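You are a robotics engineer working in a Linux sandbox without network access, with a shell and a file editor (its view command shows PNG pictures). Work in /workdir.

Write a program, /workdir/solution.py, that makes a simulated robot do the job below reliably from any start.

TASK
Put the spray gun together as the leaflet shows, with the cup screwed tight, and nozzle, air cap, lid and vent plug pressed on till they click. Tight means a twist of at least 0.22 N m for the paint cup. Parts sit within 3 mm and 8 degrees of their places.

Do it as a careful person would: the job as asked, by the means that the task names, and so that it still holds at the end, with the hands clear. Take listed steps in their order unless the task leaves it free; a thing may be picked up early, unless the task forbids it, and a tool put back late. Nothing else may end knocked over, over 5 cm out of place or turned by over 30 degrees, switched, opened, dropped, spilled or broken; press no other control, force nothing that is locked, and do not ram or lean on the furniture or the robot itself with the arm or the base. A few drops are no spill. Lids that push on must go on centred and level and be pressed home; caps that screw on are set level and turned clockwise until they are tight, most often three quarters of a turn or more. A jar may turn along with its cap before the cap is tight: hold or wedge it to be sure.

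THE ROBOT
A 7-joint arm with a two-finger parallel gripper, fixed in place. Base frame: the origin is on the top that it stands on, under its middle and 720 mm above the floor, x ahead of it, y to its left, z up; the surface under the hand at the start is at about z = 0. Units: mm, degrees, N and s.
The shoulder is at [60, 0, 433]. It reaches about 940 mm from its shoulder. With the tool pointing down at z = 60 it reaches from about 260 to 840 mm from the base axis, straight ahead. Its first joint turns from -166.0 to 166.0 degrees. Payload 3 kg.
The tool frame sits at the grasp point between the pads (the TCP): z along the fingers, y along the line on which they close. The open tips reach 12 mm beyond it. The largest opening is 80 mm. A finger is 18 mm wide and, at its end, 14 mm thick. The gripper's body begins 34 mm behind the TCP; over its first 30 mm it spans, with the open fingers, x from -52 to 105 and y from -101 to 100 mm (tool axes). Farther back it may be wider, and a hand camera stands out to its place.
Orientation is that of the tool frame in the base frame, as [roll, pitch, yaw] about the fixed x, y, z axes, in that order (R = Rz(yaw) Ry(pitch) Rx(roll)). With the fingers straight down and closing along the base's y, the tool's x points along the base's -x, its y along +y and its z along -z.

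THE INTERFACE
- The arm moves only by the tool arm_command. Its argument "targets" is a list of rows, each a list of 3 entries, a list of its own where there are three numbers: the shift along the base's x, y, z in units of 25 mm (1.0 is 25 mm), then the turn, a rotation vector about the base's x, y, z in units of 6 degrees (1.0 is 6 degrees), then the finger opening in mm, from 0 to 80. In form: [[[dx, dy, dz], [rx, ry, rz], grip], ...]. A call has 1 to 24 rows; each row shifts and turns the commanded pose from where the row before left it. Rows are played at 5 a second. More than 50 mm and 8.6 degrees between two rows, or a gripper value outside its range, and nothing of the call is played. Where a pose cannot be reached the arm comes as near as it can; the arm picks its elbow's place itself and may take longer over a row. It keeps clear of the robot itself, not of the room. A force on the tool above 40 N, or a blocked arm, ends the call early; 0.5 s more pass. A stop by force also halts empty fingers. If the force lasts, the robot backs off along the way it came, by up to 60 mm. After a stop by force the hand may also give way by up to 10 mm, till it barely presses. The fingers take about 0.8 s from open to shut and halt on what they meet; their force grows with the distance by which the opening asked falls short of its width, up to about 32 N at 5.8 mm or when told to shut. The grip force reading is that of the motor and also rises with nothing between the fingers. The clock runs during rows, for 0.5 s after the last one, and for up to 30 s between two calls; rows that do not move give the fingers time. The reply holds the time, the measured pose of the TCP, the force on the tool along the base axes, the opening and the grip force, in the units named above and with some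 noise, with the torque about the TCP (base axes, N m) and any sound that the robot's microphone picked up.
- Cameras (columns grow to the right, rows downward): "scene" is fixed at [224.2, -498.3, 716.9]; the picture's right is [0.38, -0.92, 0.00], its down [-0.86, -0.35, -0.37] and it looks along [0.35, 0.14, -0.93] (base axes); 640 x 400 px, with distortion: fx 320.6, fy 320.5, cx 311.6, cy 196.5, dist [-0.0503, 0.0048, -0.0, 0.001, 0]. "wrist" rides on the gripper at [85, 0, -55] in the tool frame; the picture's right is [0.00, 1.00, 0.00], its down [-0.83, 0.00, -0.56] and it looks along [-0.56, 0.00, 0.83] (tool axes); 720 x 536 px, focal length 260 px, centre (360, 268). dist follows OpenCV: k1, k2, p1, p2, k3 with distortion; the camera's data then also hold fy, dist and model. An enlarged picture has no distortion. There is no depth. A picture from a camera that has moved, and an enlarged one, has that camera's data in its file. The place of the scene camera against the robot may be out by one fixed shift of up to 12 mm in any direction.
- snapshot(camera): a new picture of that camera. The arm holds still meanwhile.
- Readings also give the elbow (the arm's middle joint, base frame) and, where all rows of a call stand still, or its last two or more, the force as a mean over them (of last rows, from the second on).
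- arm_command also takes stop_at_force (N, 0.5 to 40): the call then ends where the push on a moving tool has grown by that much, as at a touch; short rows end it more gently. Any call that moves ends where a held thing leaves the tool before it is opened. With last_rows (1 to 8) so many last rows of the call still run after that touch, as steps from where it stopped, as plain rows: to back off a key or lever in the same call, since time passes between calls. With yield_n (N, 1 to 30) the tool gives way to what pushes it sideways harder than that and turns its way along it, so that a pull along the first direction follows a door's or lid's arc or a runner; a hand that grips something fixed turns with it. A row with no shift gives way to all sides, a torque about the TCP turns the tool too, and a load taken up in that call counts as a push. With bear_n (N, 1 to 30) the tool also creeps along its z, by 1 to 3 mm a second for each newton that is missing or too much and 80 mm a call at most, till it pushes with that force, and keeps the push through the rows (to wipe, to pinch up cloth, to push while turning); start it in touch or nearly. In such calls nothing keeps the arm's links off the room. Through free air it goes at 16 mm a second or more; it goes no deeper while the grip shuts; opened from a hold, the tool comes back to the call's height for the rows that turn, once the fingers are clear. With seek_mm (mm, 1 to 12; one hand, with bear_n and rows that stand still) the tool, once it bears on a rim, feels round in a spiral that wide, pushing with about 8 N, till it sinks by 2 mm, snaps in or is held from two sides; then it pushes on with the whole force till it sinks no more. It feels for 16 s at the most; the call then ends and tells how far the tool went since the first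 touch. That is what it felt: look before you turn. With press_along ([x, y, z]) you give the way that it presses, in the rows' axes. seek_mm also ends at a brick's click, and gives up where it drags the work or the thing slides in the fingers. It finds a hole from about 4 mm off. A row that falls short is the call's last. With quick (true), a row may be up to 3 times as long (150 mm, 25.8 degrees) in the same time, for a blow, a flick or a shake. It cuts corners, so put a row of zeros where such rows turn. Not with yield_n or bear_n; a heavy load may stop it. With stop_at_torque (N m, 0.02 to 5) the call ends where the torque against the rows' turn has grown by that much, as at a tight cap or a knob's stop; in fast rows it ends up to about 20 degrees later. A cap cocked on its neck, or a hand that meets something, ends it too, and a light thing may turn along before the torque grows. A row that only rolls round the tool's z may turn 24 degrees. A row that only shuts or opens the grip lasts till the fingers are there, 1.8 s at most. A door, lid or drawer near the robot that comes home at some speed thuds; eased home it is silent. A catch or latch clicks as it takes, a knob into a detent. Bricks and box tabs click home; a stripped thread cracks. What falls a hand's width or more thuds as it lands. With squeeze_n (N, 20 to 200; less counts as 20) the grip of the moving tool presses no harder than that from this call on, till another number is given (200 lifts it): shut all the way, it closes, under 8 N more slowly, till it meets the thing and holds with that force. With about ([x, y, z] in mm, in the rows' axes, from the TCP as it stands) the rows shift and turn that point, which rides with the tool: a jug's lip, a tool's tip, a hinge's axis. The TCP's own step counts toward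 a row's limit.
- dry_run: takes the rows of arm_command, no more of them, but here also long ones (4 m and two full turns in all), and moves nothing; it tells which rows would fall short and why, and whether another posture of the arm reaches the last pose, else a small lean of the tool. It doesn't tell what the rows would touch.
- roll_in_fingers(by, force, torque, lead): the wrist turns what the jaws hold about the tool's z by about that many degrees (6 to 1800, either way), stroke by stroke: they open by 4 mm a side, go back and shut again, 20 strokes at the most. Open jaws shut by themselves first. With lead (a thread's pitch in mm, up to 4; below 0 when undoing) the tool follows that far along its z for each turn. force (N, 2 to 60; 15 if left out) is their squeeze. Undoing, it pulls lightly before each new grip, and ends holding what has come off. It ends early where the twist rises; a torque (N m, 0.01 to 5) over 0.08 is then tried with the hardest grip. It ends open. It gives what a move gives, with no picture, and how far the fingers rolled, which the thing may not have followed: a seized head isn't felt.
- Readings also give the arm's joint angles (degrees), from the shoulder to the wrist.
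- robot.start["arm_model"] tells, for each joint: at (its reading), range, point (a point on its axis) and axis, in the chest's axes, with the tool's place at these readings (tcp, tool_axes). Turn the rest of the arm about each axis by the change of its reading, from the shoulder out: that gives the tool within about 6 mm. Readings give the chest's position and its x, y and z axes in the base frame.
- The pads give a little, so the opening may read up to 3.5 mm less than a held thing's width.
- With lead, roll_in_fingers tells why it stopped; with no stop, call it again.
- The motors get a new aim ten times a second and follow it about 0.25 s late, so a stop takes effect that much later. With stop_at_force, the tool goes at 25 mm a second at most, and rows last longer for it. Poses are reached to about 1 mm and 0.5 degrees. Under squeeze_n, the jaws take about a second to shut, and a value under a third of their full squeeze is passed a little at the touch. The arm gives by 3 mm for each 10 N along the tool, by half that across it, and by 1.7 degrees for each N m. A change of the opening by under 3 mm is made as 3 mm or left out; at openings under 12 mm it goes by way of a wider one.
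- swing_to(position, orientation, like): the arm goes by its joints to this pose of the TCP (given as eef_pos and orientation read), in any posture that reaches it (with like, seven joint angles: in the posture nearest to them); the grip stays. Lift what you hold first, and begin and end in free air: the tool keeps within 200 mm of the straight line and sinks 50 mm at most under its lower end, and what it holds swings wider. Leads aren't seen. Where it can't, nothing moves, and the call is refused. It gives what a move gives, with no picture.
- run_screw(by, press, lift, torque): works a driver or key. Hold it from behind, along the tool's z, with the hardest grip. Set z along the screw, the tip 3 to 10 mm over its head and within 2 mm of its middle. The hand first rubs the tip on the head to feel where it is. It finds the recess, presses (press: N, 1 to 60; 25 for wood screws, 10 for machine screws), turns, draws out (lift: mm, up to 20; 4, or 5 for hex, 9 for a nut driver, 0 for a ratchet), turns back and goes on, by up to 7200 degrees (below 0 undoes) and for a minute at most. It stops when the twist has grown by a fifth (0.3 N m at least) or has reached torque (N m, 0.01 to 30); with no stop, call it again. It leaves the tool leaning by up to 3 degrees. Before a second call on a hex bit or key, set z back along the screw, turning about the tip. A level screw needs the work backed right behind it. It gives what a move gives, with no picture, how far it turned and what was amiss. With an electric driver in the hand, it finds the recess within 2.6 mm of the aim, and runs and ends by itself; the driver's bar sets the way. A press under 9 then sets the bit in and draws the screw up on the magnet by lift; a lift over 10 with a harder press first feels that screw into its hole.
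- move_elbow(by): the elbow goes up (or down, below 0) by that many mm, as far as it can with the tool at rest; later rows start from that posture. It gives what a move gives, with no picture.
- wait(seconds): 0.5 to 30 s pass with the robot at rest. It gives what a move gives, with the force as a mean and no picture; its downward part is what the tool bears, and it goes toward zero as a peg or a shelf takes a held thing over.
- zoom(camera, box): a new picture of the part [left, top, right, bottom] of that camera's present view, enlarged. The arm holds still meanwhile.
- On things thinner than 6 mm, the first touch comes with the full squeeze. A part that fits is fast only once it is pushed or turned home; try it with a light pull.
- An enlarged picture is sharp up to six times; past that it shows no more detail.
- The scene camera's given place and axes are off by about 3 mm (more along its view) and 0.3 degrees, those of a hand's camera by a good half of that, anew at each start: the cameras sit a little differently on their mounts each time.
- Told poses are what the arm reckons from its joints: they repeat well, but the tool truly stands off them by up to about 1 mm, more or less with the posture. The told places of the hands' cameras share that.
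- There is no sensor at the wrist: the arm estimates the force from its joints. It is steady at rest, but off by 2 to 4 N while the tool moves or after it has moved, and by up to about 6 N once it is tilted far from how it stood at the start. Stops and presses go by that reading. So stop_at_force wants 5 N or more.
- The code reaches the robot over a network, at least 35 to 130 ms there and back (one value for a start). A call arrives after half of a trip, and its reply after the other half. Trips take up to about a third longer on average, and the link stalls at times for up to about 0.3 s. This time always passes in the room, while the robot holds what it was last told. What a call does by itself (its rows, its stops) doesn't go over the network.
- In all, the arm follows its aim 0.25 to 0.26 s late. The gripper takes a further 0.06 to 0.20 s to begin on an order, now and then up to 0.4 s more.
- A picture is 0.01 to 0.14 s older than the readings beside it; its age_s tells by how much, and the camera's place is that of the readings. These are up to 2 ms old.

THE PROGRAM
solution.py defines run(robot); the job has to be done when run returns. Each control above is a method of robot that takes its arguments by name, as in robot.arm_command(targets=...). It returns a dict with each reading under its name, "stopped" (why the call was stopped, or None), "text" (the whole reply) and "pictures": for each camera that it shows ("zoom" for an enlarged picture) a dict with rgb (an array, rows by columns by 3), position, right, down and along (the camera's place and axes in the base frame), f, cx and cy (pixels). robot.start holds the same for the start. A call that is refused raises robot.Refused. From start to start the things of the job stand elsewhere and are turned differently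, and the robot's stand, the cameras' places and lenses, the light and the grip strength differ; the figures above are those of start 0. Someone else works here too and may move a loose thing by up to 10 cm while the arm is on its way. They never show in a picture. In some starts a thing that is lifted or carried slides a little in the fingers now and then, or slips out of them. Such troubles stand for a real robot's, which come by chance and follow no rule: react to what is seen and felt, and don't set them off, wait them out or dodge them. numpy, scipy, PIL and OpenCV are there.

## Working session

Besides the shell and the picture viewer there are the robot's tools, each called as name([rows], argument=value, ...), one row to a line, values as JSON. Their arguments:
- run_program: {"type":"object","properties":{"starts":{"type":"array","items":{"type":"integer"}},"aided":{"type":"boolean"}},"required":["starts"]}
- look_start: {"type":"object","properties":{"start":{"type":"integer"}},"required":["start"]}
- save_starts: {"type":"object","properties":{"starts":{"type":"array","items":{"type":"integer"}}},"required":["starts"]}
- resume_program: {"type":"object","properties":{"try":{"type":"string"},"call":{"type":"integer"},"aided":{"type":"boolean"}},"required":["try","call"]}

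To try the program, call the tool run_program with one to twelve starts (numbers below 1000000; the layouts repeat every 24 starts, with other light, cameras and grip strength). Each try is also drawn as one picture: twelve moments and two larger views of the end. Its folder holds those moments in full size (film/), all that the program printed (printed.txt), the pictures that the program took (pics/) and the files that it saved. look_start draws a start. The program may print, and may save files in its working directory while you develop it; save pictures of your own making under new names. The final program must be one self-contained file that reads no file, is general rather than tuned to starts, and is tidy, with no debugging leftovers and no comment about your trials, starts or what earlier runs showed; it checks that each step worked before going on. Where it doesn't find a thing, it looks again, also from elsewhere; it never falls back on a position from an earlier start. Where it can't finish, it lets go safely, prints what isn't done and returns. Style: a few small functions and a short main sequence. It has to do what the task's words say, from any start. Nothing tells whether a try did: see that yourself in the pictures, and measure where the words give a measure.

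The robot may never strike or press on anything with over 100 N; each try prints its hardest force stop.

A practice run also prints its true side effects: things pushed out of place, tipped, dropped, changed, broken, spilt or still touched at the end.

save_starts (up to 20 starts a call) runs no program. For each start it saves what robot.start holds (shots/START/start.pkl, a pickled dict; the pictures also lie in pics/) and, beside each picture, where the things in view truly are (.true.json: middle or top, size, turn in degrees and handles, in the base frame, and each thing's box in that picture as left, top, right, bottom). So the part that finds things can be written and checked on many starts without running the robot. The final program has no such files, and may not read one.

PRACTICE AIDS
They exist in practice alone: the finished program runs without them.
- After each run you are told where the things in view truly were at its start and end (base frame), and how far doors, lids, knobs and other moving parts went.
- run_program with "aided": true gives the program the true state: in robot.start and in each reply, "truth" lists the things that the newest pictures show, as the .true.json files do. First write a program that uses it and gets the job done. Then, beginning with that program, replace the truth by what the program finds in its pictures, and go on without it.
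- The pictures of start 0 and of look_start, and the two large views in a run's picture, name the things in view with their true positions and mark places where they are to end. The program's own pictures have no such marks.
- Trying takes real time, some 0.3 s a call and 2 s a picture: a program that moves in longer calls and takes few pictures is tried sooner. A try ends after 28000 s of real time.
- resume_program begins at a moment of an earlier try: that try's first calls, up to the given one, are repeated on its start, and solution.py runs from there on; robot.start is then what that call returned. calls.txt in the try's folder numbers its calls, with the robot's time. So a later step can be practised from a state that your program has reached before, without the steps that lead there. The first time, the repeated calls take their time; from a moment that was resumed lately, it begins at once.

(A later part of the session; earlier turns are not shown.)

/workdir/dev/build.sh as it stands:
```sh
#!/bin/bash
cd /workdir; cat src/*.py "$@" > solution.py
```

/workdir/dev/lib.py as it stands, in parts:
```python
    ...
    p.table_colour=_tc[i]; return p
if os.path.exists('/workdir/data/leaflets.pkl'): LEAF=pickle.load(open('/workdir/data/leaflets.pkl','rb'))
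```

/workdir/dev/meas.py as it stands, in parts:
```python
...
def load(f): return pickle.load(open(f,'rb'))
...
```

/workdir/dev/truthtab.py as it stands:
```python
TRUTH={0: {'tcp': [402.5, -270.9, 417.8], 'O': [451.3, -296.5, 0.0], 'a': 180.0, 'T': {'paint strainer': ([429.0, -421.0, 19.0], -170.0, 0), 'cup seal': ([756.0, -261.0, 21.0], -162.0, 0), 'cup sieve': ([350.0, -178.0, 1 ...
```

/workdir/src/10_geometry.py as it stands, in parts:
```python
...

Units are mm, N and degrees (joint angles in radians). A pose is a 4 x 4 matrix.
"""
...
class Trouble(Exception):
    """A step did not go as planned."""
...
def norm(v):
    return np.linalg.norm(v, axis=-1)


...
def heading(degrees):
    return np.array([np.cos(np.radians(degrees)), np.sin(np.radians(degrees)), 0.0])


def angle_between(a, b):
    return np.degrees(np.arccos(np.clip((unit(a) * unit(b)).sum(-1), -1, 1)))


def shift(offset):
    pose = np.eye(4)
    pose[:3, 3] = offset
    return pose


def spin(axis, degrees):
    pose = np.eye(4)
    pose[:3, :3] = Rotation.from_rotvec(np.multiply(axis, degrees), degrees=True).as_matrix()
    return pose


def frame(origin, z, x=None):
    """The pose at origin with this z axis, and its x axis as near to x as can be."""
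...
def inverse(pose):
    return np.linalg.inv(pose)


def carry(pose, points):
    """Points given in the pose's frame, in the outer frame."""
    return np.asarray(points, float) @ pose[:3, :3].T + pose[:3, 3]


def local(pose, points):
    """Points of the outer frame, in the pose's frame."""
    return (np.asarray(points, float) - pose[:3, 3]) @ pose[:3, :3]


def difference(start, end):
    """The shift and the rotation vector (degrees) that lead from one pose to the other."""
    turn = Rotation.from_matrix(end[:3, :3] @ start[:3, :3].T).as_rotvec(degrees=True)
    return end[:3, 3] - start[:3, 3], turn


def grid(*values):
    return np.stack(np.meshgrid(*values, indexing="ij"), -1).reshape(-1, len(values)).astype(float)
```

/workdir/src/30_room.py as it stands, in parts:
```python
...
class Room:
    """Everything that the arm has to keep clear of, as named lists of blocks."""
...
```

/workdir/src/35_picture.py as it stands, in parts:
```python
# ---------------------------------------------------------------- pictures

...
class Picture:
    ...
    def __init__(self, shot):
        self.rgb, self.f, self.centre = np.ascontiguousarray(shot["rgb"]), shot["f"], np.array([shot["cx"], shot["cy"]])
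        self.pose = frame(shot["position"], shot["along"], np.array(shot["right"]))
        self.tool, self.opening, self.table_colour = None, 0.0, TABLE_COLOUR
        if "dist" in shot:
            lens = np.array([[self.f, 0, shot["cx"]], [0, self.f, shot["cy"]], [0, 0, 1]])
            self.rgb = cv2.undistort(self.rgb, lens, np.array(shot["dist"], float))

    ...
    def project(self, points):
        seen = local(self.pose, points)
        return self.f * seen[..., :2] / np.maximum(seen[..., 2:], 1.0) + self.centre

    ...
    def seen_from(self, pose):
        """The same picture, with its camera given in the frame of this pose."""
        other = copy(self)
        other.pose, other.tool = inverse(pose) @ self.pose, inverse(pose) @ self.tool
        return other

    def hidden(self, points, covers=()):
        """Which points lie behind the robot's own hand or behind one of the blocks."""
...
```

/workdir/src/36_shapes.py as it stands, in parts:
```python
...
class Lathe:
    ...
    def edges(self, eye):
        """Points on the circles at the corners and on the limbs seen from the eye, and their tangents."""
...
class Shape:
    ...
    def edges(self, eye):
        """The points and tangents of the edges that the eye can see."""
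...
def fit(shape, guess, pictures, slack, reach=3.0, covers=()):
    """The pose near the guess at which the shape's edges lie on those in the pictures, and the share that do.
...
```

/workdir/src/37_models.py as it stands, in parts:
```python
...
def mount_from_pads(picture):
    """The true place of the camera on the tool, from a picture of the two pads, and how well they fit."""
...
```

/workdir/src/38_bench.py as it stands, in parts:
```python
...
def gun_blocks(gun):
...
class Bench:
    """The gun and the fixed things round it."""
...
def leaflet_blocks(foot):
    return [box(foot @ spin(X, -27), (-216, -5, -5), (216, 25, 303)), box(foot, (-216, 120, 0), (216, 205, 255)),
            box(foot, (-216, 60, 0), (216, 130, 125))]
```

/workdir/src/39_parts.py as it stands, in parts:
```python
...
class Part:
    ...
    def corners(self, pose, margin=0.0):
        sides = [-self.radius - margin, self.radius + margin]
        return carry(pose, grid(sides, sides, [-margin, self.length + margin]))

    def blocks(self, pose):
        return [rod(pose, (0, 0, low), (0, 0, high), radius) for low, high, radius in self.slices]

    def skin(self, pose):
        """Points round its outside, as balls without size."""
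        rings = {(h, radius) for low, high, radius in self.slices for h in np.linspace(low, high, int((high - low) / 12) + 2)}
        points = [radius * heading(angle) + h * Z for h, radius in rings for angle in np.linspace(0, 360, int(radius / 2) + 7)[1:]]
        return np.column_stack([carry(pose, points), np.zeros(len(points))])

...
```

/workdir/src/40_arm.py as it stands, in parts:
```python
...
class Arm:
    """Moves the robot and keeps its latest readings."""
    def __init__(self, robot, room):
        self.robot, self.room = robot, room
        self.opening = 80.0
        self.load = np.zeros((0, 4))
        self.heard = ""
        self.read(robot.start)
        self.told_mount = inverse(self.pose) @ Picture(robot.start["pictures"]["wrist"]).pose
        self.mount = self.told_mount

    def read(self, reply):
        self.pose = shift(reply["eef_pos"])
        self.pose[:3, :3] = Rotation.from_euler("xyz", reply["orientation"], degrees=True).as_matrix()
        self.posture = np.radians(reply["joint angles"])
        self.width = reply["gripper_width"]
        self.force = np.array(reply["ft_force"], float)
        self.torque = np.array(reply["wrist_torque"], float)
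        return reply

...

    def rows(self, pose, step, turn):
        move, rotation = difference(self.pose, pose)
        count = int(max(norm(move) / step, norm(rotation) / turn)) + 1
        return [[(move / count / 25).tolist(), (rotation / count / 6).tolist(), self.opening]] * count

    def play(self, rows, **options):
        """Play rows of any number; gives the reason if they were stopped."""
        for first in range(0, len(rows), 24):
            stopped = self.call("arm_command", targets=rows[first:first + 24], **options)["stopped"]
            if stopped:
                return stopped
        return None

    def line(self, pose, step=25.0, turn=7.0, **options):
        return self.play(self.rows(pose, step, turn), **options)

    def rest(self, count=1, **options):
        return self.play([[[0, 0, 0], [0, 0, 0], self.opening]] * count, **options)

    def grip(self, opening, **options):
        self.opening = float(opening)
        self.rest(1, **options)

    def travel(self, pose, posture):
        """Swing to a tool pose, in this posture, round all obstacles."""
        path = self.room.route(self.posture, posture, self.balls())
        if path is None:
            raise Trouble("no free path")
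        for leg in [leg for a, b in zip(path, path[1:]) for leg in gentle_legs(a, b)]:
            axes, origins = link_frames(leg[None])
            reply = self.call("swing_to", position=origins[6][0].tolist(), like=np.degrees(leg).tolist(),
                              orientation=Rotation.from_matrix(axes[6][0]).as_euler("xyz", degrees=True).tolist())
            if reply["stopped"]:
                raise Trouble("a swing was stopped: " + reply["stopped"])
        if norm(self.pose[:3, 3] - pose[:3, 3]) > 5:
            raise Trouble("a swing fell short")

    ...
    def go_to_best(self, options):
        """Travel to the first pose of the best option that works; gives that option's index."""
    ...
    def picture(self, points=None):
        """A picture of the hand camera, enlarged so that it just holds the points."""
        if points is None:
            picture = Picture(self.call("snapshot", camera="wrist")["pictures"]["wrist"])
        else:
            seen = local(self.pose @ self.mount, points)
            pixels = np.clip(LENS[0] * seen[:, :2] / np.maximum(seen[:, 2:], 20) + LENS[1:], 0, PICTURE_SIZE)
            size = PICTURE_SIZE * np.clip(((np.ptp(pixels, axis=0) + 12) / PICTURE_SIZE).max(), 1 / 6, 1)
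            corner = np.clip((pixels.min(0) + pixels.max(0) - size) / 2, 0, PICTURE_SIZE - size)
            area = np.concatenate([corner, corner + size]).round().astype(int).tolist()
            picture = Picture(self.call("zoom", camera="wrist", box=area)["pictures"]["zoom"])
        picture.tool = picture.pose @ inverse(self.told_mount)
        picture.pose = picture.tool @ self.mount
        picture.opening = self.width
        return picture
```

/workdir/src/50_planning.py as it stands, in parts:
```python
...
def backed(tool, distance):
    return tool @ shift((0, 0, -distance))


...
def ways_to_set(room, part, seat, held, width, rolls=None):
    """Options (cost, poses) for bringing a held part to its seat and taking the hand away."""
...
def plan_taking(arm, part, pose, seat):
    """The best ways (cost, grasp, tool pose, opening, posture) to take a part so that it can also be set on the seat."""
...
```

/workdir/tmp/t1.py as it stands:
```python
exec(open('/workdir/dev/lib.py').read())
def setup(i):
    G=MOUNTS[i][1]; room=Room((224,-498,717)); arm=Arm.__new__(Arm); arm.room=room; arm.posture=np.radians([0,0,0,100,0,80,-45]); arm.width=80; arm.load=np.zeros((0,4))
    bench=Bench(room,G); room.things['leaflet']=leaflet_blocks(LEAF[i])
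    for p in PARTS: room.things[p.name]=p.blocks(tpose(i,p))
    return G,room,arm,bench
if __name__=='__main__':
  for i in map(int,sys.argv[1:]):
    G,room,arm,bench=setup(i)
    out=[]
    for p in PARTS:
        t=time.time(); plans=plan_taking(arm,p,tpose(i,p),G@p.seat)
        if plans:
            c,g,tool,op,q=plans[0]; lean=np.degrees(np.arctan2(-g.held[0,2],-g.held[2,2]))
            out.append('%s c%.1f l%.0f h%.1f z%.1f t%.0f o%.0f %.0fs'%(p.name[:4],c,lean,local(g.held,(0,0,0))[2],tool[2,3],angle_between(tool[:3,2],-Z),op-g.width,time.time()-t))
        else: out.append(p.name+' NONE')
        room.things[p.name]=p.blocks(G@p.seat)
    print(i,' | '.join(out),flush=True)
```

```bash
cd /workdir; export OMP_NUM_THREADS=1 OPENBLAS_NUM_THREADS=1; (python3 tmp/t1.py $(seq 0 11) > tmp/o1.txt 2>&1 &  python3 tmp/t1.py $(seq 12 23) > tmp/o2.txt 2>&1; wait); cat tmp/o1.txt tmp/o2.txt
```

```text
0 nozz c2.6 l-90 h18.6 z34.0 t0 o12 1s | air  c1.0 l-90 h15.4 z39.4 t10 o12 1s | stra c1.0 l0 h29.5 z29.8 t0 o12 1s | seal c4.4 l0 h12.0 z30.8 t0 o12 3s | cup c2.9 l60 h59.5 z26.6 t31 o12 3s | siev c0.7 l0 h32.8 z32.9 t0 o12 1s | lid c1.4 l0 h13.5 z13.4 t0 o12 1s | vent plug NONE
1 nozz c3.8 l-90 h18.6 z34.0 t0 o12 2s | air  c2.1 l-90 h15.4 z40.9 t10 o12 2s | stra c3.0 l-30 h31.4 z31.7 t30 o12 9s | seal c4.2 l0 h12.0 z30.8 t0 o12 3s | cup c2.7 l75 h42.3 z26.9 t15 o12 3s | siev c0.7 l0 h32.8 z32.9 t0 o12 1s | lid c2.5 l0 h13.5 z13.4 t0 o12 1s | vent c7.2 l75 h22.1 z16.7 t15 o5 1s
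2 nozz c3.0 l-90 h18.6 z34.0 t0 o12 1s | air  c1.2 l-90 h15.4 z40.9 t10 o12 2s | stra c0.3 l0 h29.5 z29.7 t0 o12 1s | seal c4.1 l0 h12.0 z38.8 t0 o12 4s | cup c1.4 l60 h59.5 z26.6 t30 o12 1s | siev c1.4 l0 h32.8 z32.9 t0 o12 1s | lid c1.8 l0 h13.5 z13.4 t0 o12 1s | vent c5.3 l90 h19.8 z14.0 t0 o12 0s
3 nozz c3.0 l-90 h18.6 z37.0 t0 o12 1s | air  c1.5 l-90 h10.6 z38.0 t0 o12 0s | stra c0.3 l0 h29.5 z29.8 t0 o12 1s | seal c5.1 l0 h14.0 z32.8 t0 o12 6s | cup c1.6 l60 h76.0 z26.6 t30 o12 1s | siev c0.6 l0 h32.8 z32.9 t0 o12 0s | lid c1.7 l0 h13.5 z13.4 t0 o12 1s | vent c5.4 l75 h21.7 z15.2 t15 o12 0s
4 nozz c2.7 l-90 h18.6 z35.5 t0 o12 1s | air  c1.2 l-90 h15.4 z40.9 t10 o12 2s | stra c6.3 l-30 h38.4 z38.6 t30 o12 15s | seal c5.4 l0 h13.5 z32.2 t0 o12 5s | cup c4.1 l75 h65.4 z30.8 t25 o12 10s | siev c0.7 l0 h32.8 z32.9 t0 o12 0s | lid c1.4 l0 h13.5 z13.4 t0 o12 1s | vent c8.8 l-75 h22.1 z16.7 t15 o12 0s
5 nozz c2.8 l-90 h18.6 z35.5 t0 o12 1s | air  c1.6 l-90 h10.6 z38.0 t0 o12 1s | stra c0.4 l0 h29.5 z29.7 t0 o12 1s | seal c5.0 l0 h12.0 z38.8 t0 o12 4s | cup c2.4 l60 h55.5 z29.1 t31 o12 5s | siev c1.4 l0 h32.8 z32.9 t0 o12 1s | lid c3.4 l15 h15.8 z15.7 t15 o12 2s | vent c6.1 l75 h22.1 z16.7 t15 o12 1s
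6 nozz c2.9 l-90 h18.6 z35.5 t0 o12 1s | air cap NONE | stra c0.4 l0 h29.5 z29.7 t0 o12 1s | seal c4.8 l0 h13.0 z31.8 t0 o12 6s | cup c2.1 l75 h42.3 z26.9 t15 o12 1s | siev c0.6 l0 h32.8 z32.9 t0 o12 1s | lid NONE | vent plug NONE
7 nozz c2.7 l-90 h18.6 z35.5 t0 o12 1s | air  c1.5 l-90 h10.6 z38.0 t0 o12 0s | stra c0.3 l0 h29.5 z29.7 t0 o12 1s | seal c5.3 l15 h11.7 z34.5 t15 o12 6s | cup c4.5 l90 h47.0 z27.0 t0 o12 1s | siev c0.6 l0 h32.8 z32.9 t0 o12 0s | lid c1.4 l0 h13.5 z13.4 t0 o12 1s | vent plug NONE
8 nozz c2.7 l-90 h18.6 z34.0 t0 o12 1s | air  c1.6 l-90 h10.6 z38.0 t0 o12 1s | stra c0.4 l0 h30.5 z30.8 t0 o12 1s | seal c4.8 l0 h12.0 z38.8 t0 o12 6s | cup c2.8 l60 h65.0 z26.6 t30 o12 3s | siev c0.7 l0 h32.8 z32.9 t0 o12 1s | lid c1.4 l0 h13.5 z13.4 t0 o12 1s | vent c7.2 l75 h22.1 z16.7 t15 o12 1s
9 nozz c2.7 l-90 h18.6 z35.5 t0 o12 1s | air  c1.5 l-90 h10.6 z38.0 t0 o12 0s | stra c0.3 l0 h29.5 z29.8 t0 o12 1s | seal NONE | cup NONE | siev c1.5 l0 h32.8 z32.9 t0 o12 1s | lid c1.3 l0 h13.5 z13.4 t0 o12 0s | vent plug NONE
10 nozz c2.6 l-90 h18.6 z34.0 t0 o12 1s | air  c1.0 l-90 h15.4 z39.4 t10 o12 1s | stra c0.4 l0 h29.5 z29.8 t0 o12 1s | seal c4.2 l0 h12.0 z30.8 t0 o12 3s | cup c2.8 l75 h47.8 z26.9 t15 o12 1s | siev c0.8 l0 h32.8 z32.9 t0 o12 1s | lid c1.4 l0 h13.5 z13.4 t0 o12 1s | vent plug NONE
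11 nozz c2.6 l-90 h18.6 z34.0 t0 o12 1s | air  c1.5 l-90 h10.6 z38.0 t0 o12 0s | stra c0.4 l0 h29.5 z29.7 t0 o12 0s | seal NONE | cup NONE | siev c0.6 l0 h32.8 z32.9 t0 o12 0s | lid c1.4 l0 h13.5 z13.4 t0 o12 0s | vent plug NONE
12 nozz c3.3 l-90 h18.6 z37.0 t0 o12 1s | air  c1.4 l-90 h15.4 z40.9 t10 o12 2s | stra c2.0 l30 h31.4 z31.7 t30 o12 10s | seal c5.0 l0 h13.0 z31.8 t0 o12 6s | cup c5.2 l60 h73.5 z31.3 t36 o12 5s | siev c1.2 l0 h32.8 z32.9 t0 o12 2s | lid c1.3 l0 h13.5 z13.4 t0 o12 1s | vent c7.6 l75 h22.1 z16.7 t15 o12 1s
13 nozz c2.9 l-90 h18.6 z35.5 t0 o12 1s | air cap NONE | stra c0.7 l0 h30.5 z30.7 t0 o12 2s | seal c4.9 l0 h12.0 z38.8 t0 o12 5s | cup c2.1 l75 h47.8 z26.9 t15 o12 1s | siev c3.4 l-15 h35.1 z35.2 t15 o12 3s | lid c1.6 l0 h13.5 z13.5 t0 o12 1s | vent c6.5 l90 h19.8 z14.0 t0 o12 0s
14 nozz c2.9 l-90 h18.6 z35.5 t0 o12 1s | air  c1.6 l-90 h10.6 z38.0 t0 o12 1s | stra c1.0 l15 h29.1 z29.4 t15 o12 2s | seal NONE | cup c3.4 l90 h41.5 z27.0 t0 o12 1s | siev c0.7 l0 h32.8 z32.9 t0 o12 1s | lid c1.3 l0 h13.5 z13.4 t0 o12 1s | vent plug NONE
15 nozz c2.6 l-90 h18.6 z34.0 t0 o12 1s | air  c1.6 l-90 h10.6 z38.0 t0 o12 0s | stra c5.9 l-60 h35.6 z40.9 t60 o12 8s | seal c8.9 l15 h13.2 z31.9 t15 o12 6s | cup NONE | siev c0.7 l0 h32.8 z32.9 t0 o12 1s | lid c1.4 l0 h13.5 z13.5 t0 o12 1s | vent plug NONE
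16 nozz c2.7 l-90 h18.6 z35.5 t0 o12 1s | air  c1.0 l-90 h15.4 z39.4 t10 o12 1s | stra c0.4 l0 h30.0 z30.2 t0 o12 1s | seal c4.3 l0 h12.0 z38.8 t0 o12 4s | cup c2.3 l60 h59.5 z26.6 t31 o12 2s | siev c1.7 l0 h32.8 z32.9 t0 o12 1s | lid c4.9 l-15 h15.8 z15.7 t15 o12 1s | vent plug NONE
17 nozz c3.1 l-90 h18.6 z35.5 t0 o12 1s | air  c1.3 l-90 h15.4 z40.9 t10 o12 1s | strainer NONE | seal c5.7 l0 h14.0 z32.8 t0 o12 8s | cup c2.5 l75 h47.8 z26.9 t15 o12 4s | siev c2.5 l-15 h34.7 z34.8 t15 o12 3s | lid c1.6 l0 h13.5 z13.4 t0 o12 1s | vent plug NONE
18 nozz c2.6 l-90 h18.6 z34.0 t0 o12 1s | air  c1.4 l-90 h15.4 z40.9 t10 o12 2s | stra c1.7 l0 h31.5 z31.8 t0 o12 5s | seal NONE | cup NONE | siev c0.7 l0 h32.8 z32.9 t0 o12 1s | lid c1.3 l0 h13.5 z13.4 t0 o12 1s | vent c10.2 l-90 h19.8 z17.0 t0 o12 1s
19 nozz c2.8 l-90 h18.6 z35.5 t0 o12 1s | air  c1.6 l-90 h10.6 z38.0 t0 o12 0s | strainer NONE | seal c5.3 l0 h12.0 z38.8 t0 o12 6s | cup c2.6 l75 h47.8 z26.9 t15 o12 1s | siev c0.6 l0 h32.8 z32.9 t0 o12 0s | lid c1.8 l0 h13.5 z13.4 t0 o12 1s | vent plug NONE
20 nozz c2.8 l-90 h18.6 z35.5 t0 o12 1s | air  c1.6 l-90 h10.6 z38.0 t0 o12 0s | stra c0.4 l0 h29.5 z29.7 t0 o12 1s | seal NONE | cup c2.2 l75 h64.3 z26.9 t15 o12 1s | siev c3.1 l-30 h35.7 z35.8 t30 o12 4s | lid c1.4 l0 h13.5 z13.4 t0 o12 1s | vent plug NONE
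21 nozz c2.8 l-90 h18.6 z35.5 t0 o12 1s | air  c1.5 l-90 h10.6 z38.0 t0 o12 0s | stra c0.9 l-15 h29.1 z29.4 t15 o12 1s | seal NONE | cup NONE | siev c0.7 l0 h32.8 z32.9 t0 o12 1s | lid c4.0 l0 h14.0 z14.0 t0 o12 1s | vent plug NONE
22 nozz c2.5 l-90 h18.6 z34.0 t0 o12 1s | air  c1.5 l-90 h10.6 z38.0 t0 o12 1s | stra c3.3 l30 h34.0 z34.3 t30 o12 9s | seal NONE | cup c9.5 l105 h45.1 z30.8 t25 o12 4s | siev c0.6 l0 h32.8 z32.9 t0 o12 1s | lid c1.3 l0 h13.5 z13.4 t0 o12 1s | vent c6.0 l75 h21.7 z15.2 t15 o12 0s
23 nozz c2.6 l-90 h18.6 z34.0 t0 o12 1s | air  c1.6 l-90 h10.6 z38.0 t0 o12 0s | stra c0.3 l0 h30.5 z30.7 t0 o12 1s | seal c4.9 l-15 h11.7 z38.5 t15 o12 5s | cup c2.8 l75 h42.3 z26.9 t15 o12 3s | siev c0.7 l0 h32.8 z32.9 t0 o12 1s | lid c1.5 l0 h13.5 z13.4 t0 o12 1s | vent c6.2 l75 h22.1 z16.7 t15 o12 0s
```

```bash
cd /workdir; export OMP_NUM_THREADS=1 OPENBLAS_NUM_THREADS=1; cat > dev/expbase.py <<'E'
import pickle,time
np.set_printoptions(precision=2,suppress=True,linewidth=200)
FULL={'nozzle':'fluid nozzle','air cap':'air cap','strainer':'paint strainer','seal':'cup seal','cup':'paint cup','sieve':'cup sieve','lid':'cup lid','vent plug':'vent plug'}
def keep(name,p,**kw):
    d={k:v for k,v in p.__dict__.items() if k!='smooth'}; d['rgb']=cv2.imencode('.png',d['rgb'])[1]; d.update(kw); pickle.dump(d,open(name+'.pkl','wb'))
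_n=[0]
def show(name,p,items,covers=()):
    im=(255*(p.rgb/255.)**0.8).astype(np.uint8).copy()
    for k,(shape,pose) in enumerate(items):
        P,T=shape.edges(local(pose,p.eye)); P=carry(pose,P); ok=~p.hidden(P,covers)
        for (x,y) in p.project(P[ok]):
            if abs(x)<5000 and abs(y)<5000: cv2.circle(im,(int(x*16),int(y*16)),20,[(255,0,255),(0,255,0),(0,255,255)][k%3],-1,cv2.LINE_AA,4)
    _n[0]+=1; cv2.imwrite('v%02d_%s.jpg'%(_n[0],name.replace(' ','')),im[:,:,::-1]); keep('v%02d_%s'%(_n[0],name.replace(' ','')),p,items=[pose for _,pose in items])
def true_pose(part,c,yaw,tilt):
    z=Z if tilt<45 else heading(yaw+(-90 if part is NOZZLE else 180))
    P=frame(c,z,np.cross(Z,z) if tilt>=45 else X); return P@shift((0,0,-part.length/2))
def dif(a,b): return np.concatenate(difference(a,b))
class Exp:
    def __init__(s,robot):
        cap=[t for t in robot.start['truth'] if t['name'] in('cup lid','paint cup','cup seal')]
        s.lay=lay=min(TRUTH,key=lambda i:sum(norm(np.array(TRUTH[i]['T'][t['name']][0])-t['centre']) for t in cap)); D=TRUTH[lay]; print('layout',lay)
        G=shift(D['O'])@spin(Z,D['a'])
        s.room=room=Room(robot.start['pictures']['scene']['position']); s.arm=arm=Arm(robot,room)
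        call=arm.call
        def logged(control,**kw):
            r=call(control,**kw); s.last=r
            if s.verbose and control not in('zoom','snapshot','swing_to'):
                extra=[l for l in r['text'].splitlines() if l.split(':')[0] not in ('clock','eef_pos','orientation','ft_force','wrist_torque','gripper_width','grasp_force','joint angles','elbow','chest position','chest axes')]
                print('   ',control,{k:v for k,v in kw.items() if k!='targets'},'tcp',local(s.G,arm.pose[:3,3]),'F',arm.force@s.G[:3,:3],'T',arm.torque@s.G[:3,:3],'w',arm.width,r['grasp_force'],extra)
            return r
        s.verbose=False; arm.call=logged; s.G=G
        s.bench=Bench(room,G); room.things['leaflet']=leaflet_blocks(np.array(LEAF[lay]))
        s.places={p:true_pose(p,*D['T'][FULL[p.name]]) for p in PARTS}
        for p in PARTS: room.things[p.name]=p.blocks(s.places[p])
        arm.rest(3); arm.mount,share=mount_from_pads(arm.picture(carry(arm.pose,grid([-9,9],[-56,56],[-8,12]))))
        P=frame(carry(G,(0,0,215)),-Z,G[:3,0])
        opts=[(0,[P@spin(Z,a+b) for b in range(-90,91,30)]) for a in (0,90,180,270)]
        i=arm.go_to_best(opts); pics=[]
        for b in (0,3,6):
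            arm.line(opts[i][1][b],turn=8); arm.rest(2); pics.append(arm.picture(carry(G,grid([-100,50],[-18,18],[110,162]))))
        s.G,sh=fit(GUN,G,pics,(3,3,2,0.05,0.05,2),4); print('gun',dif(G,s.G),sh,share)
        s.bench=Bench(room,s.G); s.done=[]
    def take(s,part,plans=None):
        arm=s.arm; pose=s.places[part]
        plans=plans or plan_taking(arm,part,pose,s.G@part.seat)
        c,g,tool,op,q=plans[0]; print(part.name,'plan %.1f lean %.0f'%(c,np.degrees(np.arctan2(-g.held[0,2],-g.held[2,2]))),local(g.held,(0,0,0)))
        arm.grip(80); arm.travel(shift(LIFT*Z)@backed(tool,BACK_OFF),q); arm.rest(2)
        p=arm.picture(part.corners(pose,5)); new,sh=fit(part.shape,pose,[p],(2,2,0.3,1,1,4),3); show(part.name+'pre',p,[(part.shape,new)])
        print(' seen',dif(pose,new),'%.2f'%sh)
        held=inverse(tool)@pose; new=frame(new[:3,3],new[:3,2] if abs(new[2,2])<0.99 else Z,pose[:3,0]); tool=new@inverse(held)
        arm.grip(op); arm.line(backed(tool,20)); arm.line(tool,step=5,stop_at_force=8); print(' at',dif(tool,arm.pose),s.last['stopped'])
        arm.grip(0); arm.rest(1); print(' width',arm.width,g.width)
        held=inverse(arm.pose)@new
        arm.line(shift(LIFT*Z)@arm.pose,step=7); arm.line(shift(LIFT*Z)@backed(tool,BACK_OFF)); arm.rest(2)
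        del s.room.things[part.name]; s.held=held; s.grasp=g; s.inhand(part)
    def inhand(s,part):
        arm=s.arm; p=arm.picture(part.corners(arm.pose@s.held,3)).seen_from(arm.pose)
        new,sh=fit(part.shape,s.held,[p],(2,0.5,2,1,6,1),2.5); show(part.name+'hand',p,[(part.shape,new)])
        print(' in hand',dif(s.held,new),'%.2f'%sh,'w',arm.width); s.held=new; arm.load=part.skin(new)
    def bring(s,part,seat=None):
        arm=s.arm; seat=s.G@part.seat if seat is None else seat
        opts=ways_to_set(s.room,part,seat,s.held,s.grasp.width); i=arm.go_to_best(opts); tool=opts[i][1][2]
        s.axis=seat[:3,2]; s.goal=tool@s.held
        arm.line(shift(s.axis*(part.depth+6))@tool); arm.rest(2); s.inhand(part)
        cov=part.blocks(arm.pose@s.held)
        p=arm.picture(carry(s.G,grid([-30,50],[-18,18],[110,165]))); G,sh=fit(GUN,s.G,[p],(0.7,0.7,0.5,0.05,0.05,0.1),2,cov); show(part.name+'gun',p,[(GUN,G),(part.shape,arm.pose@s.held)])
        print(' gun',local(s.G,G[:3,3]),'%.2f'%sh,'tilt %.0f'%angle_between(tool[:3,2],-Z))
        s.tool=s.goal@inverse(s.held); s.Gl=G
    def to(s,d,**kw):
        return s.arm.line(shift(s.axis*d)@s.tool,**kw)
    def left(s): return local(s.goal,(s.arm.pose@s.held)[:3,3])
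    def release(s,part,look=True):
        arm=s.arm; pose=arm.pose@s.held; arm.grip(min(80,s.grasp.width+8)); arm.load=np.zeros((0,4)); arm.line(backed(arm.pose,BACK_OFF)); arm.grip(80); arm.rest(1)
        p=arm.picture(part.corners(pose,8)); new,sh=fit(part.shape,pose,[p],(1,1,1,2,2,2),2.5,gun_blocks(s.G)[:1]); show(part.name+'done',p,[(part.shape,new)])
        print(' done at',local(s.G,new[:3,3]),new[:3,2]@s.G[:3,:3],'%.2f'%sh); s.room.things[part.name]=part.blocks(new); s.places[part]=new
E
python3 - <<'E'
import pickle,numpy as np
L=pickle.load(open('/workdir/data/leaflets.pkl','rb'))
open('/workdir/dev/leaftab.py','w').write('LEAF='+repr({int(i):np.round(L[i],4).tolist() for i in L})+'\n')
E
cat > dev/exp.py <<'E'
def run(robot):
    s=Exp(robot); arm=s.arm
    for part in (NOZZLE,CAP,STRAINER,SEAL):
        s.verbose=False
        s.take(part); s.bring(part); s.to(part.depth+3,step=3); s.verbose=True; arm.rest(3); print(' left',s.left())
        s.to(-3,step=1,stop_at_force=6); print(' left',s.left())
        if part in (NOZZLE,CAP):
            for k in range(8):
                arm.play([[(-s.axis*0.5/25).tolist(),[0,0,0],0]]*2); print(' left',s.left())
                if abs(arm.force@s.axis)>30: break
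            s.to(s.left()[2]+0.1,step=1)
        s.release(part)
E
dev/build.sh dev/truthtab.py dev/leaftab.py dev/expbase.py dev/exp.py
```

```text
(no output)
```

run_program(starts=[2], aided=true)

```text
start 2: the program crashed; ended at 161 s after 127 calls; force stops 0; side effects: gun seal is still touched; picture: runs/013_start2/film.png
truly, at the start (base frame, mm): paint strainer middle [623.0, 392.0, 19.0], turned 113.0 degrees; cup seal middle [681.0, 337.0, 29.0], turned -135.0 degrees; cup sieve middle [414.0, 68.0, 16.0], turned -171.0 degrees; fluid nozzle middle [364.0, -29.0, 28.0], turned -45.0 degrees; air cap middle [310.0, -83.0, 35.0], turned 45.0 degrees; paint cup middle [595.0, 267.0, 24.0], turned -24.0 degrees; cup lid middle [437.0, -163.0, 18.0], turned -120.0 degrees; vent plug middle [418.0, 178.0, 8.0], turned 150.0 degrees
truly, at the end (base frame, mm): paint strainer middle [529.0, 108.0, 168.0], turned 93.0 degrees; cup seal middle [667.0, 363.0, 72.0], turned -135.0 degrees; cup sieve middle [414.0, 68.0, 16.0], turned -171.0 degrees; air cap middle [488.0, 66.0, 123.0], turned 82.0 degrees; paint cup middle [595.0, 267.0, 24.0], turned -24.0 degrees; cup lid middle [437.0, -163.0, 18.0], turned -120.0 degrees; vent plug middle [418.0, 178.0, 8.0], turned 150.0 degrees
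2   1.78 -0.  ] 0.78 w 10.9
 in hand [-0.11  0.07 -0.16  0.07  0.3  -0.  ] 0.78 w 10.9
 gun [-0.23  0.27  1.08] 0.69 tilt 2
    arm_command {} tcp [  0.58   2.4  193.57] F [ 0.35 -0.78 -0.9 ] T [0.06 0.06 0.03] w 10.9 22.9 ['mean force: [-0.8, 0.39, -0.98]', "joints allow a turn about the tool's z of: [280.0, -130.0]"]
 left [ 0.31 -0.32 15.33]
    arm_command {'stop_at_force': 6} tcp [  0.44   1.83 189.97] F [-0.71 -0.28  0.  ] T [-0.   -0.06  0.01] w 10.9 22.6 ["joints allow a turn about the tool's z of: [280.0, -130.0]", "stopped in row 6: the force on the tool changed by as much as was asked; the commanded pose now lies on the row's line, as far along as the tool got"]
 left [-0.11  0.09 11.73]
    arm_command {} tcp [  0.58   2.82 189.67] F [-0.78 -1.06 -1.1 ] T [ 0.13 -0.01  0.08] w 18.9 0.1 ['mean force: [-0.23, 1.43, -0.71]', "joints allow a turn about the tool's z of: [280.0, -130.0]"]
    arm_command {} tcp [  0.87   3.81 232.27] F [-0.28  0.   -1.2 ] T [ 0.1  -0.13  0.05] w 18.9 0.0 ["joints allow a turn about the tool's z of: [250.0, -90.0]"]
    arm_command {} tcp [  0.8    3.88 231.97] F [-0.21 -0.21 -1.1 ] T [ 0.12 -0.12  0.02] w 79.7 0.0 ['mean force: [0.05, 0.31, -1.21]', "joints allow a turn about the tool's z of: [250.0, -90.0]"]
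    arm_command {} tcp [  0.8    3.88 232.07] F [-0.28 -0.28 -1.2 ] T [ 0.11 -0.1   0.04] w 79.7 0.1 ['mean force: [0.05, 0.35, -1.21]', "joints allow a turn about the tool's z of: [250.0, -90.0]"]
 done at [ -0.38  -0.05 159.91] [0.   0.01 1.  ] 0.30
seal plan 8.6 lean -45 [ 0.   -2.12  6.62]
 seen [ 1.06 -0.14  0.05 -0.07  0.07 -0.  ] 0.81
 at [-0.3  -0.49  0.37 -0.04  0.06  0.13] None
 width 28.2 29.0
 in hand [-0.44 -0.14  0.1   0.01 -3.63  0.01] 0.86 w 28.2
Traceback (most recent call last):
  File "solution.py", line 1164, in run
    s.take(part); s.bring(part); s.to(part.depth+3,step=3); s.verbose=True; arm.rest(3); print(' left',s.left())
                  ~~~~~~~^^^^^^
  File "solution.py", line 1146, in bring
    opts=ways_to_set(s.room,part,seat,s.held,s.grasp.width); i=arm.go_to_best(opts); tool=opts[i][1][2]
                                                               ~~~~~~~~~~~~~~^^^^^^
  File "solution.py", line 834, in go_to_best
    raise problem
<run_path>.Trouble: out of reach
```

```bash
cd /workdir; sed -e "s/\"joints allow[^\"]*\",\? \?//; s/arm_command //" runs/013_start2/printed.txt | cut -c1-260 | head -60; cat > dev/sh.py <<'E'
import sys,glob,cv2,numpy as np
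d,pat,cols,w=sys.argv[1],sys.argv[2],int(sys.argv[3]),int(sys.argv[4])
fs=sorted(sum((glob.glob(f'/workdir/runs/{d}*/{p}') for p in pat.split(',')),[])); h=int(w*536/720); L=[]
for f in fs:
    if not f.endswith(('jpg','png')): continue
    c=cv2.resize(cv2.imread(f),(w,h),interpolation=cv2.INTER_AREA); t=f.split('/')[3].split('start')[1]+' '+f.split('/')[-1][:-4]
    cv2.putText(c,t,(3,13),0,0.45,(0,0,0),3); cv2.putText(c,t,(3,13),0,0.45,(0,255,255),1); L.append(c)
print(len(L))
while len(L)%cols: L.append(L[0]*0)
cv2.imwrite('/workdir/tmp/a.png',np.vstack([np.hstack(L[i:i+cols]) for i in range(0,len(L),cols)]))
E
python3 dev/sh.py 013 'v*.jpg' 5 380
```

```text
layout 2
gun [ 0.78 -2.3  -0.97 -0.    0.01  0.  ] 0.6221868334642976 0.8586566855567275
nozzle plan 2.9 lean -90 [ 0.  -6.  18.6]
 seen [-0.61 -0.61 -0.14  0.4  -0.4   0.02] 0.77
 at [-0.41  0.41  0.42 -0.19  0.05 -0.22] None
 width 17.9 18.8
 in hand [-0.49  0.31  0.52 -0.   -0.47  0.12] 0.75 w 17.9
 in hand [ 0.15 -0.2  -0.2   0.    0.19 -0.21] 0.77 w 17.9
 gun [ 0.17 -0.14  1.  ] 0.76 tilt 1
    {} tcp [ 68.66  -0.5  132.16] F [-0.    2.55 -2.  ] T [-0.25 -0.06  0.09] w 17.9 22.7 ['mean force: [1.81, -2.0, -2.03]', ]
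 left [ 0.06  0.25 11.75]
    {'stop_at_force': 6} tcp [ 63.79  -0.85 132.07] F [ 0.71  1.56 -1.6 ] T [-0.13  0.15  0.01] w 17.9 22.8 ["stopped in row 8: the force on the tool changed by as much as was asked; the commanded pose now lies on the row's line, as far along as the tool got"]
 left [-0.29  0.19  6.86]
    {} tcp [ 63.79  -0.85 132.07] F [ 3.54  0.57 -0.4 ] T [-0.12  0.16  0.05] w 17.9 23.0 []
 left [-0.3   0.15  6.88]
    {} tcp [ 63.71  -0.92 132.07] F [6.79 1.84 0.1 ] T [-0.14  0.16  0.04] w 17.9 23.1 []
 left [-0.31  0.12  6.82]
    {} tcp [ 63.36  -0.85 132.07] F [9.12 1.2  0.4 ] T [-0.06  0.17 -0.04] w 17.9 23.6 []
 left [-0.24  0.12  6.46]
    {} tcp [ 62.87  -0.78 132.27] F [12.02  0.14  1.5 ] T [-0.03  0.11  0.02] w 17.9 23.5 []
 left [-0.21  0.29  5.98]
    {} tcp [ 62.87  -0.78 132.27] F [12.94  0.07  1.9 ] T [-0.06  0.11  0.03] w 17.9 23.4 []
 left [-0.18  0.29  5.98]
    {} tcp [ 61.88  -0.92 131.77] F [15.34  1.77  1.3 ] T [-0.04  0.06  0.06] w 17.9 23.6 []
 left [-0.28 -0.25  5.01]
    {} tcp [ 61.31  -0.92 131.67] F [17.11  1.98  0.3 ] T [-0.05  0.05  0.09] w 17.9 23.0 []
 left [-0.29 -0.38  4.45]
    {} tcp [ 61.1   -0.85 131.47] F [17.75  2.05  0.2 ] T [-0.11  0.01  0.03] w 17.9 23.2 []
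 left [-0.23 -0.61  4.25]
    {} tcp [ 60.89  -0.64 131.27] F [15.06  0.49 -2.6 ] T [-0.2  -0.17  0.02] w 17.9 23.0 []
    {} tcp [ 60.82  -0.57 131.27] F [ 0.57  1.98 -2.2 ] T [-0.16 -0.06 -0.01] w 26.9 0.0 ['mean force: [0.9, -1.82, -2.22]', ]
    {} tcp [ 54.88  -0.86 175.67] F [-2.33  0.21  0.1 ] T [-0.11 -0.3   0.04] w 26.9 0.2 []
    {} tcp [ 54.74  -0.86 174.77] F [-1.2  -0.64 -0.4 ] T [ 0.06 -0.18  0.06] w 79.7 0.1 ['mean force: [0.81, 1.36, -0.24]', ]
    {} tcp [ 54.74  -0.86 174.77] F [-1.27 -0.57 -0.4 ] T [ 0.05 -0.16  0.04] w 79.7 0.1 ['mean force: [0.4, 1.26, -0.49]', ]
 done at [ 42.19  -0.02 124.53] [ 1.   -0.01 -0.06] 0.63
air cap plan 0.9 lean -90 [ 0.  -6.  15.4]
 seen [-0.2  -0.72  0.15 -0.04 -0.13  0.03] 0.68
 at [-0.02 -0.52 -0.24 -0.05  0.05 -0.03] None
 width 33.9 34.4
 in hand [ 0.65 -0.78 -0.82  0.35 -0.16 -0.13] 0.63 w 33.9
 in hand [ 0.3  -0.18  0.04  0.13 -0.08  0.14] 0.63 w 33.9
 gun [ 0.12 -0.15  0.83] 0.81 tilt 10
    {} tcp [ 81.6   -0.28 130.36] F [ 1.13 -0.    1.2 ] T [0.01 0.07 0.01] w 33.9 22.8 ['mean force: [-0.64, -0.68, 1.1]', ]
 left [-0.65  0.32 28.94]
    {'stop_at_force': 6} tcp [ 59.54   0.42 130.37] F [ 3.25 -0.42  0.9 ] T [ 0.07 -0.13  0.06] w 33.9 23.1 []
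    {'stop_at_force': 6} tcp [ 57.07   0.21 130.27] F [-1.27 -0.14 -1.2 ] T [ 0.   -0.31  0.12] w 33.6 22.7 ["stopped in row 5: the force on the tool changed by as much as was asked; the commanded pose now lies on the row's line, as far along as the tool got"]
 left [-0.13  0.35  4.36]
    {} tcp [ 57.07   0.35 130.27] F [ 1.41 -0.71 -0.2 ] T [-0.01 -0.28  0.13] w 33.6 22.9 []
 left [0.03 0.35 4.36]
    {} tcp [ 57.07   0.35 130.27] F [5.16 0.92 0.1 ] T [-0.01 -0.27  0.14] w 33.6 22.2 []
 left [0.06 0.32 4.37]
    {} tcp [ 57.     0.28 130.37] F [7.99 0.07 1.2 ] T [ 0.01 -0.28  0.13] w 33.6 22.6 []
 left [-0.02  0.42  4.3 ]
    {} tcp [ 56.93   0.35 130.27] F [10.75 -0.57  1.9 ] T [-0.01 -0.3   0.15] w 33.6 23.0 []
 left [0.04 0.3  4.24]
    {} tcp [ 56.64   0.35 130.27] F [12.87 -1.27  2.7 ] T [-0.01 -0.33  0.13] w 33.6 22.7 []
 left [0.02 0.27 3.97]
    {} tcp [ 55.58   0.14 129.97] F [14.57  0.85  1.6 ] T [ 0.04 -0.3   0.1 ] w 33.6 23.0 []
 left [-0.17 -0.06  2.91]
    {} tcp [ 55.02   0.14 129.67] F [16.69  1.27  2.4 ] T [-0.06 -0.18  0.13] w 33.6 22.4 []
17
```

View /workdir/tmp/a.png

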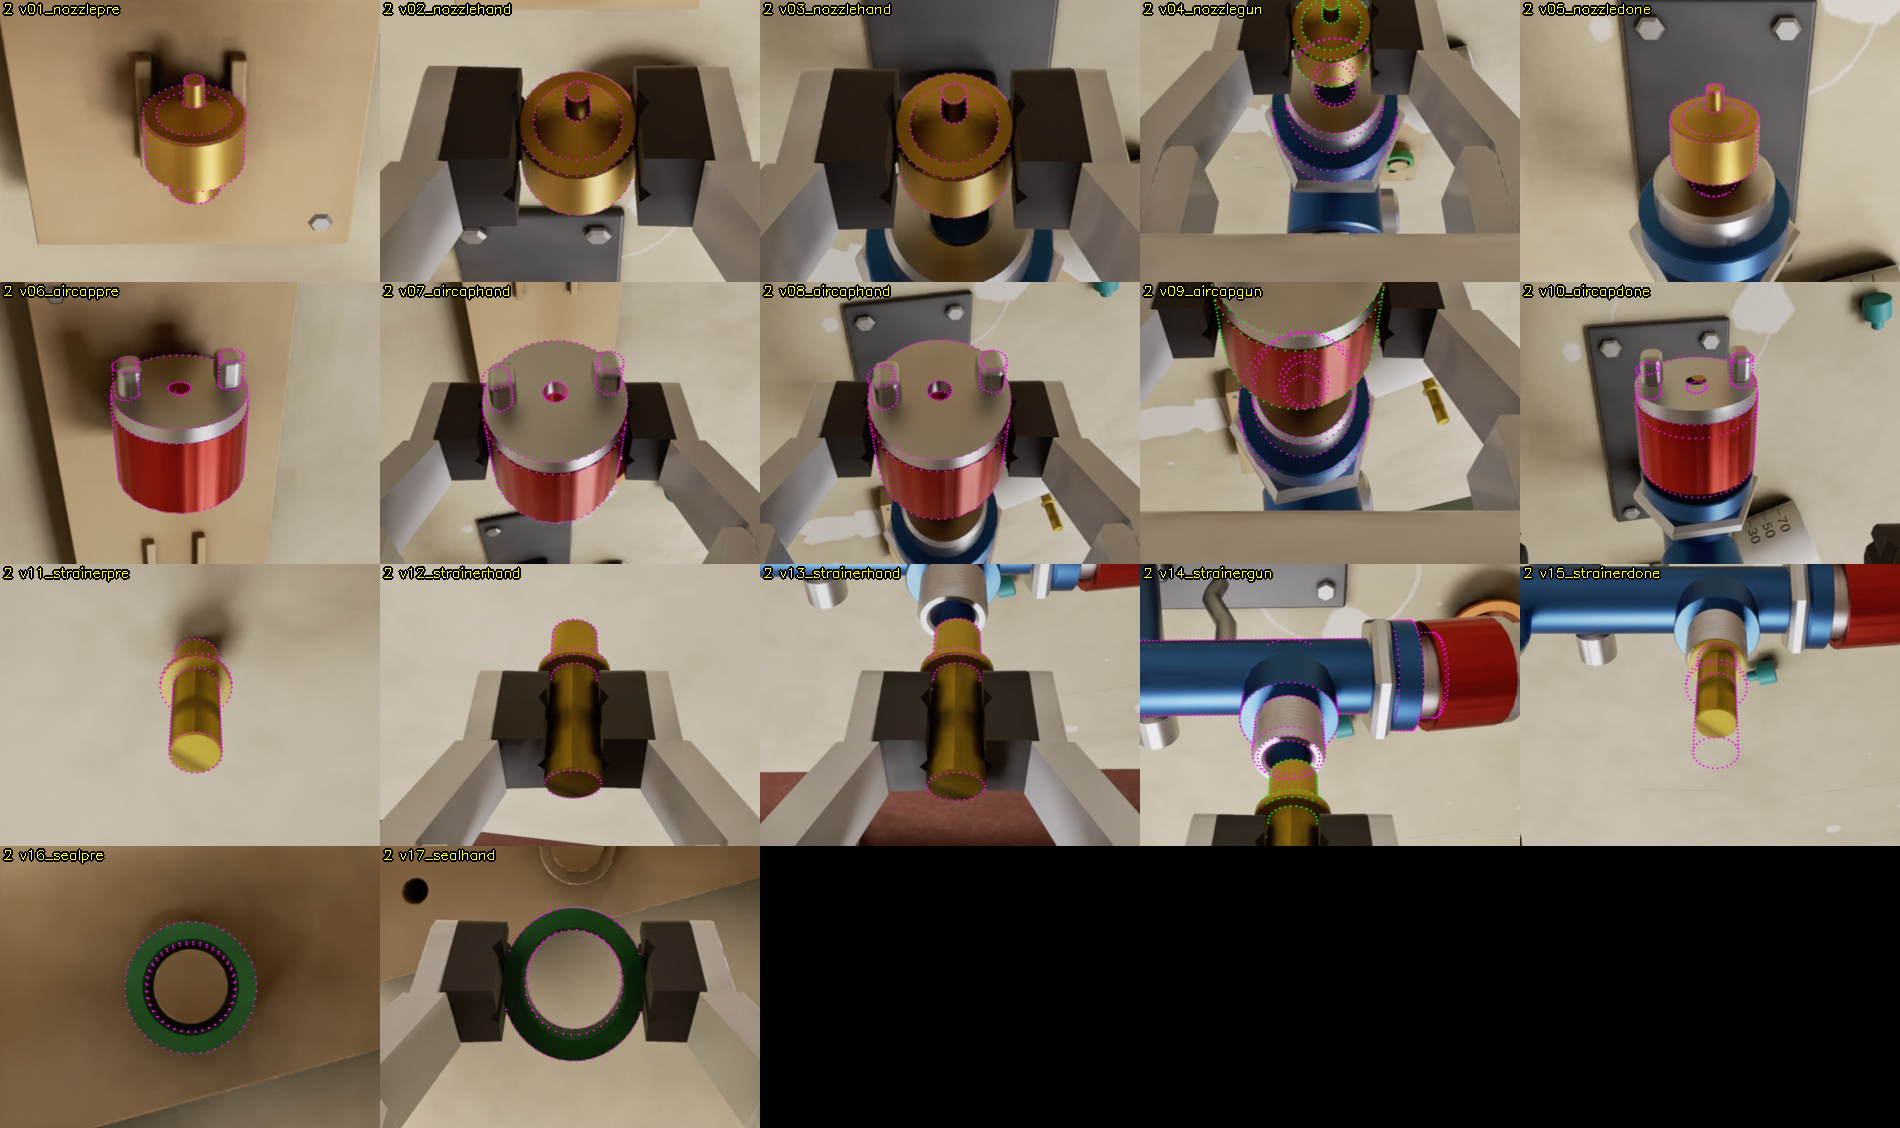

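```bash
cd /workdir; export OMP_NUM_THREADS=1 OPENBLAS_NUM_THREADS=1; python3 - <<'E'
import re
s=open('src/40_arm.py').read()
s=s.replace('''        self.read(robot.start)
''','''        self.read(robot.start)
        self.aim = self.pose
''')
s=s.replace('''    def rows(self, pose, step, turn):
        move, rotation = difference(self.pose, pose)
        count = int(max(norm(move) / step, norm(rotation) / turn)) + 1
        return [[(move / count / 25).tolist(), (rotation / count / 6).tolist(), self.opening]] * count

    def play(self, rows, **options):
        """Play rows of any number; gives the reason if they were stopped."""
        for first in range(0, len(rows), 24):
            stopped = self.call("arm_command", targets=rows[first:first + 24], **options)["stopped"]
            if stopped:
                return stopped
        return None

    def line(self, pose, step=25.0, turn=7.0, **options):
        return self.play(self.rows(pose, step, turn), **options)

    def rest(self, count=1, **options):
        return self.play([[[0, 0, 0], [0, 0, 0], self.opening]] * count, **options)
''','''    def play(self, rows, **options):
        """Play rows of any number; gives the reason if they were stopped."""
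        for first in range(0, len(rows), 24):
            stopped = self.call("arm_command", targets=rows[first:first + 24], **options)["stopped"]
            if stopped:
                self.aim = self.pose
                return stopped
        return None

    def line(self, pose, step=25.0, turn=7.0, **options):
        """Move the arm's aim straight to a pose, by at most step mm and turn degrees a row."""
        move, rotation = difference(self.aim, pose)
        count = int(max(norm(move) / step, norm(rotation) / turn)) + 1
        self.aim = pose
        return self.play([[(move / count / 25).tolist(), (rotation / count / 6).tolist(), self.opening]] * count, **options)

    def settle(self, pose):
        """Bring the tool exactly to a pose close by, in free air."""
        for _ in range(4):
            move, rotation = difference(self.pose, pose)
            if norm(move) < 0.2 and norm(rotation) < 0.2:
                break
            self.line(shift(self.aim[:3, 3] + move) @ spin(rotation, 1) @ shift(-self.aim[:3, 3]) @ self.aim, step=2.0, turn=2.0)

    def rest(self, count=1, **options):
        return self.play([[[0, 0, 0], [0, 0, 0], self.opening]] * count, **options)
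''')
s=s.replace('''            if reply["stopped"]:
                raise Trouble("a swing was stopped: " + reply["stopped"])
''','''            self.aim = self.pose
            if reply["stopped"]:
                raise Trouble("a swing was stopped: " + reply["stopped"])
''')
open('src/40_arm.py','w').write(s)
s=open('dev/expbase.py').read()
s=s.replace("extra=[l for l in r['text'].splitlines() if l.split(':')[0] not in (","extra=[l for l in r['text'].splitlines() if l.split(':')[0] not in ('mean force',\"joints allow a turn about the tool's z of\",")
s=s.replace("print('   ',control,{k:v for k,v in kw.items() if k!='targets'},'tcp',local(s.G,arm.pose[:3,3]),","print('   ',{k:v for k,v in kw.items() if k!='targets'} or '',s.left(),")
s=s.replace("pics.append(arm.picture(carry(G,grid([-100,50],[-18,18],[110,162]))))","pics.append(arm.picture(carry(G,grid([-100,50],[-18,18],[110,162])))); keep(f'gun{b}',pics[-1])")
s=s.replace("print('gun',dif(G,s.G),sh,share)","print('gun',dif(G,s.G),sh,share); pickle.dump(s.G,open('G.pkl','wb'))")
s=s.replace("s.tool=s.goal@inverse(s.held); s.Gl=G","s.goal=G@inverse(s.G)@s.goal; s.tool=s.goal@inverse(s.held); s.Gl=G")
open('dev/expbase.py','w').write(s)
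E
cat > dev/exp.py <<'E'
def run(robot):
    s=Exp(robot); arm=s.arm
    for part in (NOZZLE,CAP,STRAINER):
        s.verbose=False
        s.take(part); s.bring(part); s.to(part.depth+3,step=3); s.verbose=True; arm.settle(shift(s.axis*(part.depth+3))@s.tool)
        arm.line(shift(-s.axis*(part.depth+6))@arm.aim,step=1,stop_at_force=8)
        for k in range(14):
            st=arm.line(shift(-s.axis*1.5)@arm.aim,step=0.6)
            if abs(arm.force@s.axis)>(35 if part is not STRAINER else 8) or st: break
        arm.line(arm.pose,step=2); s.verbose=False
        s.inhand(part); s.release(part)
E
dev/build.sh dev/truthtab.py dev/leaftab.py dev/expbase.py dev/exp.py
```

```text
(no output)
```

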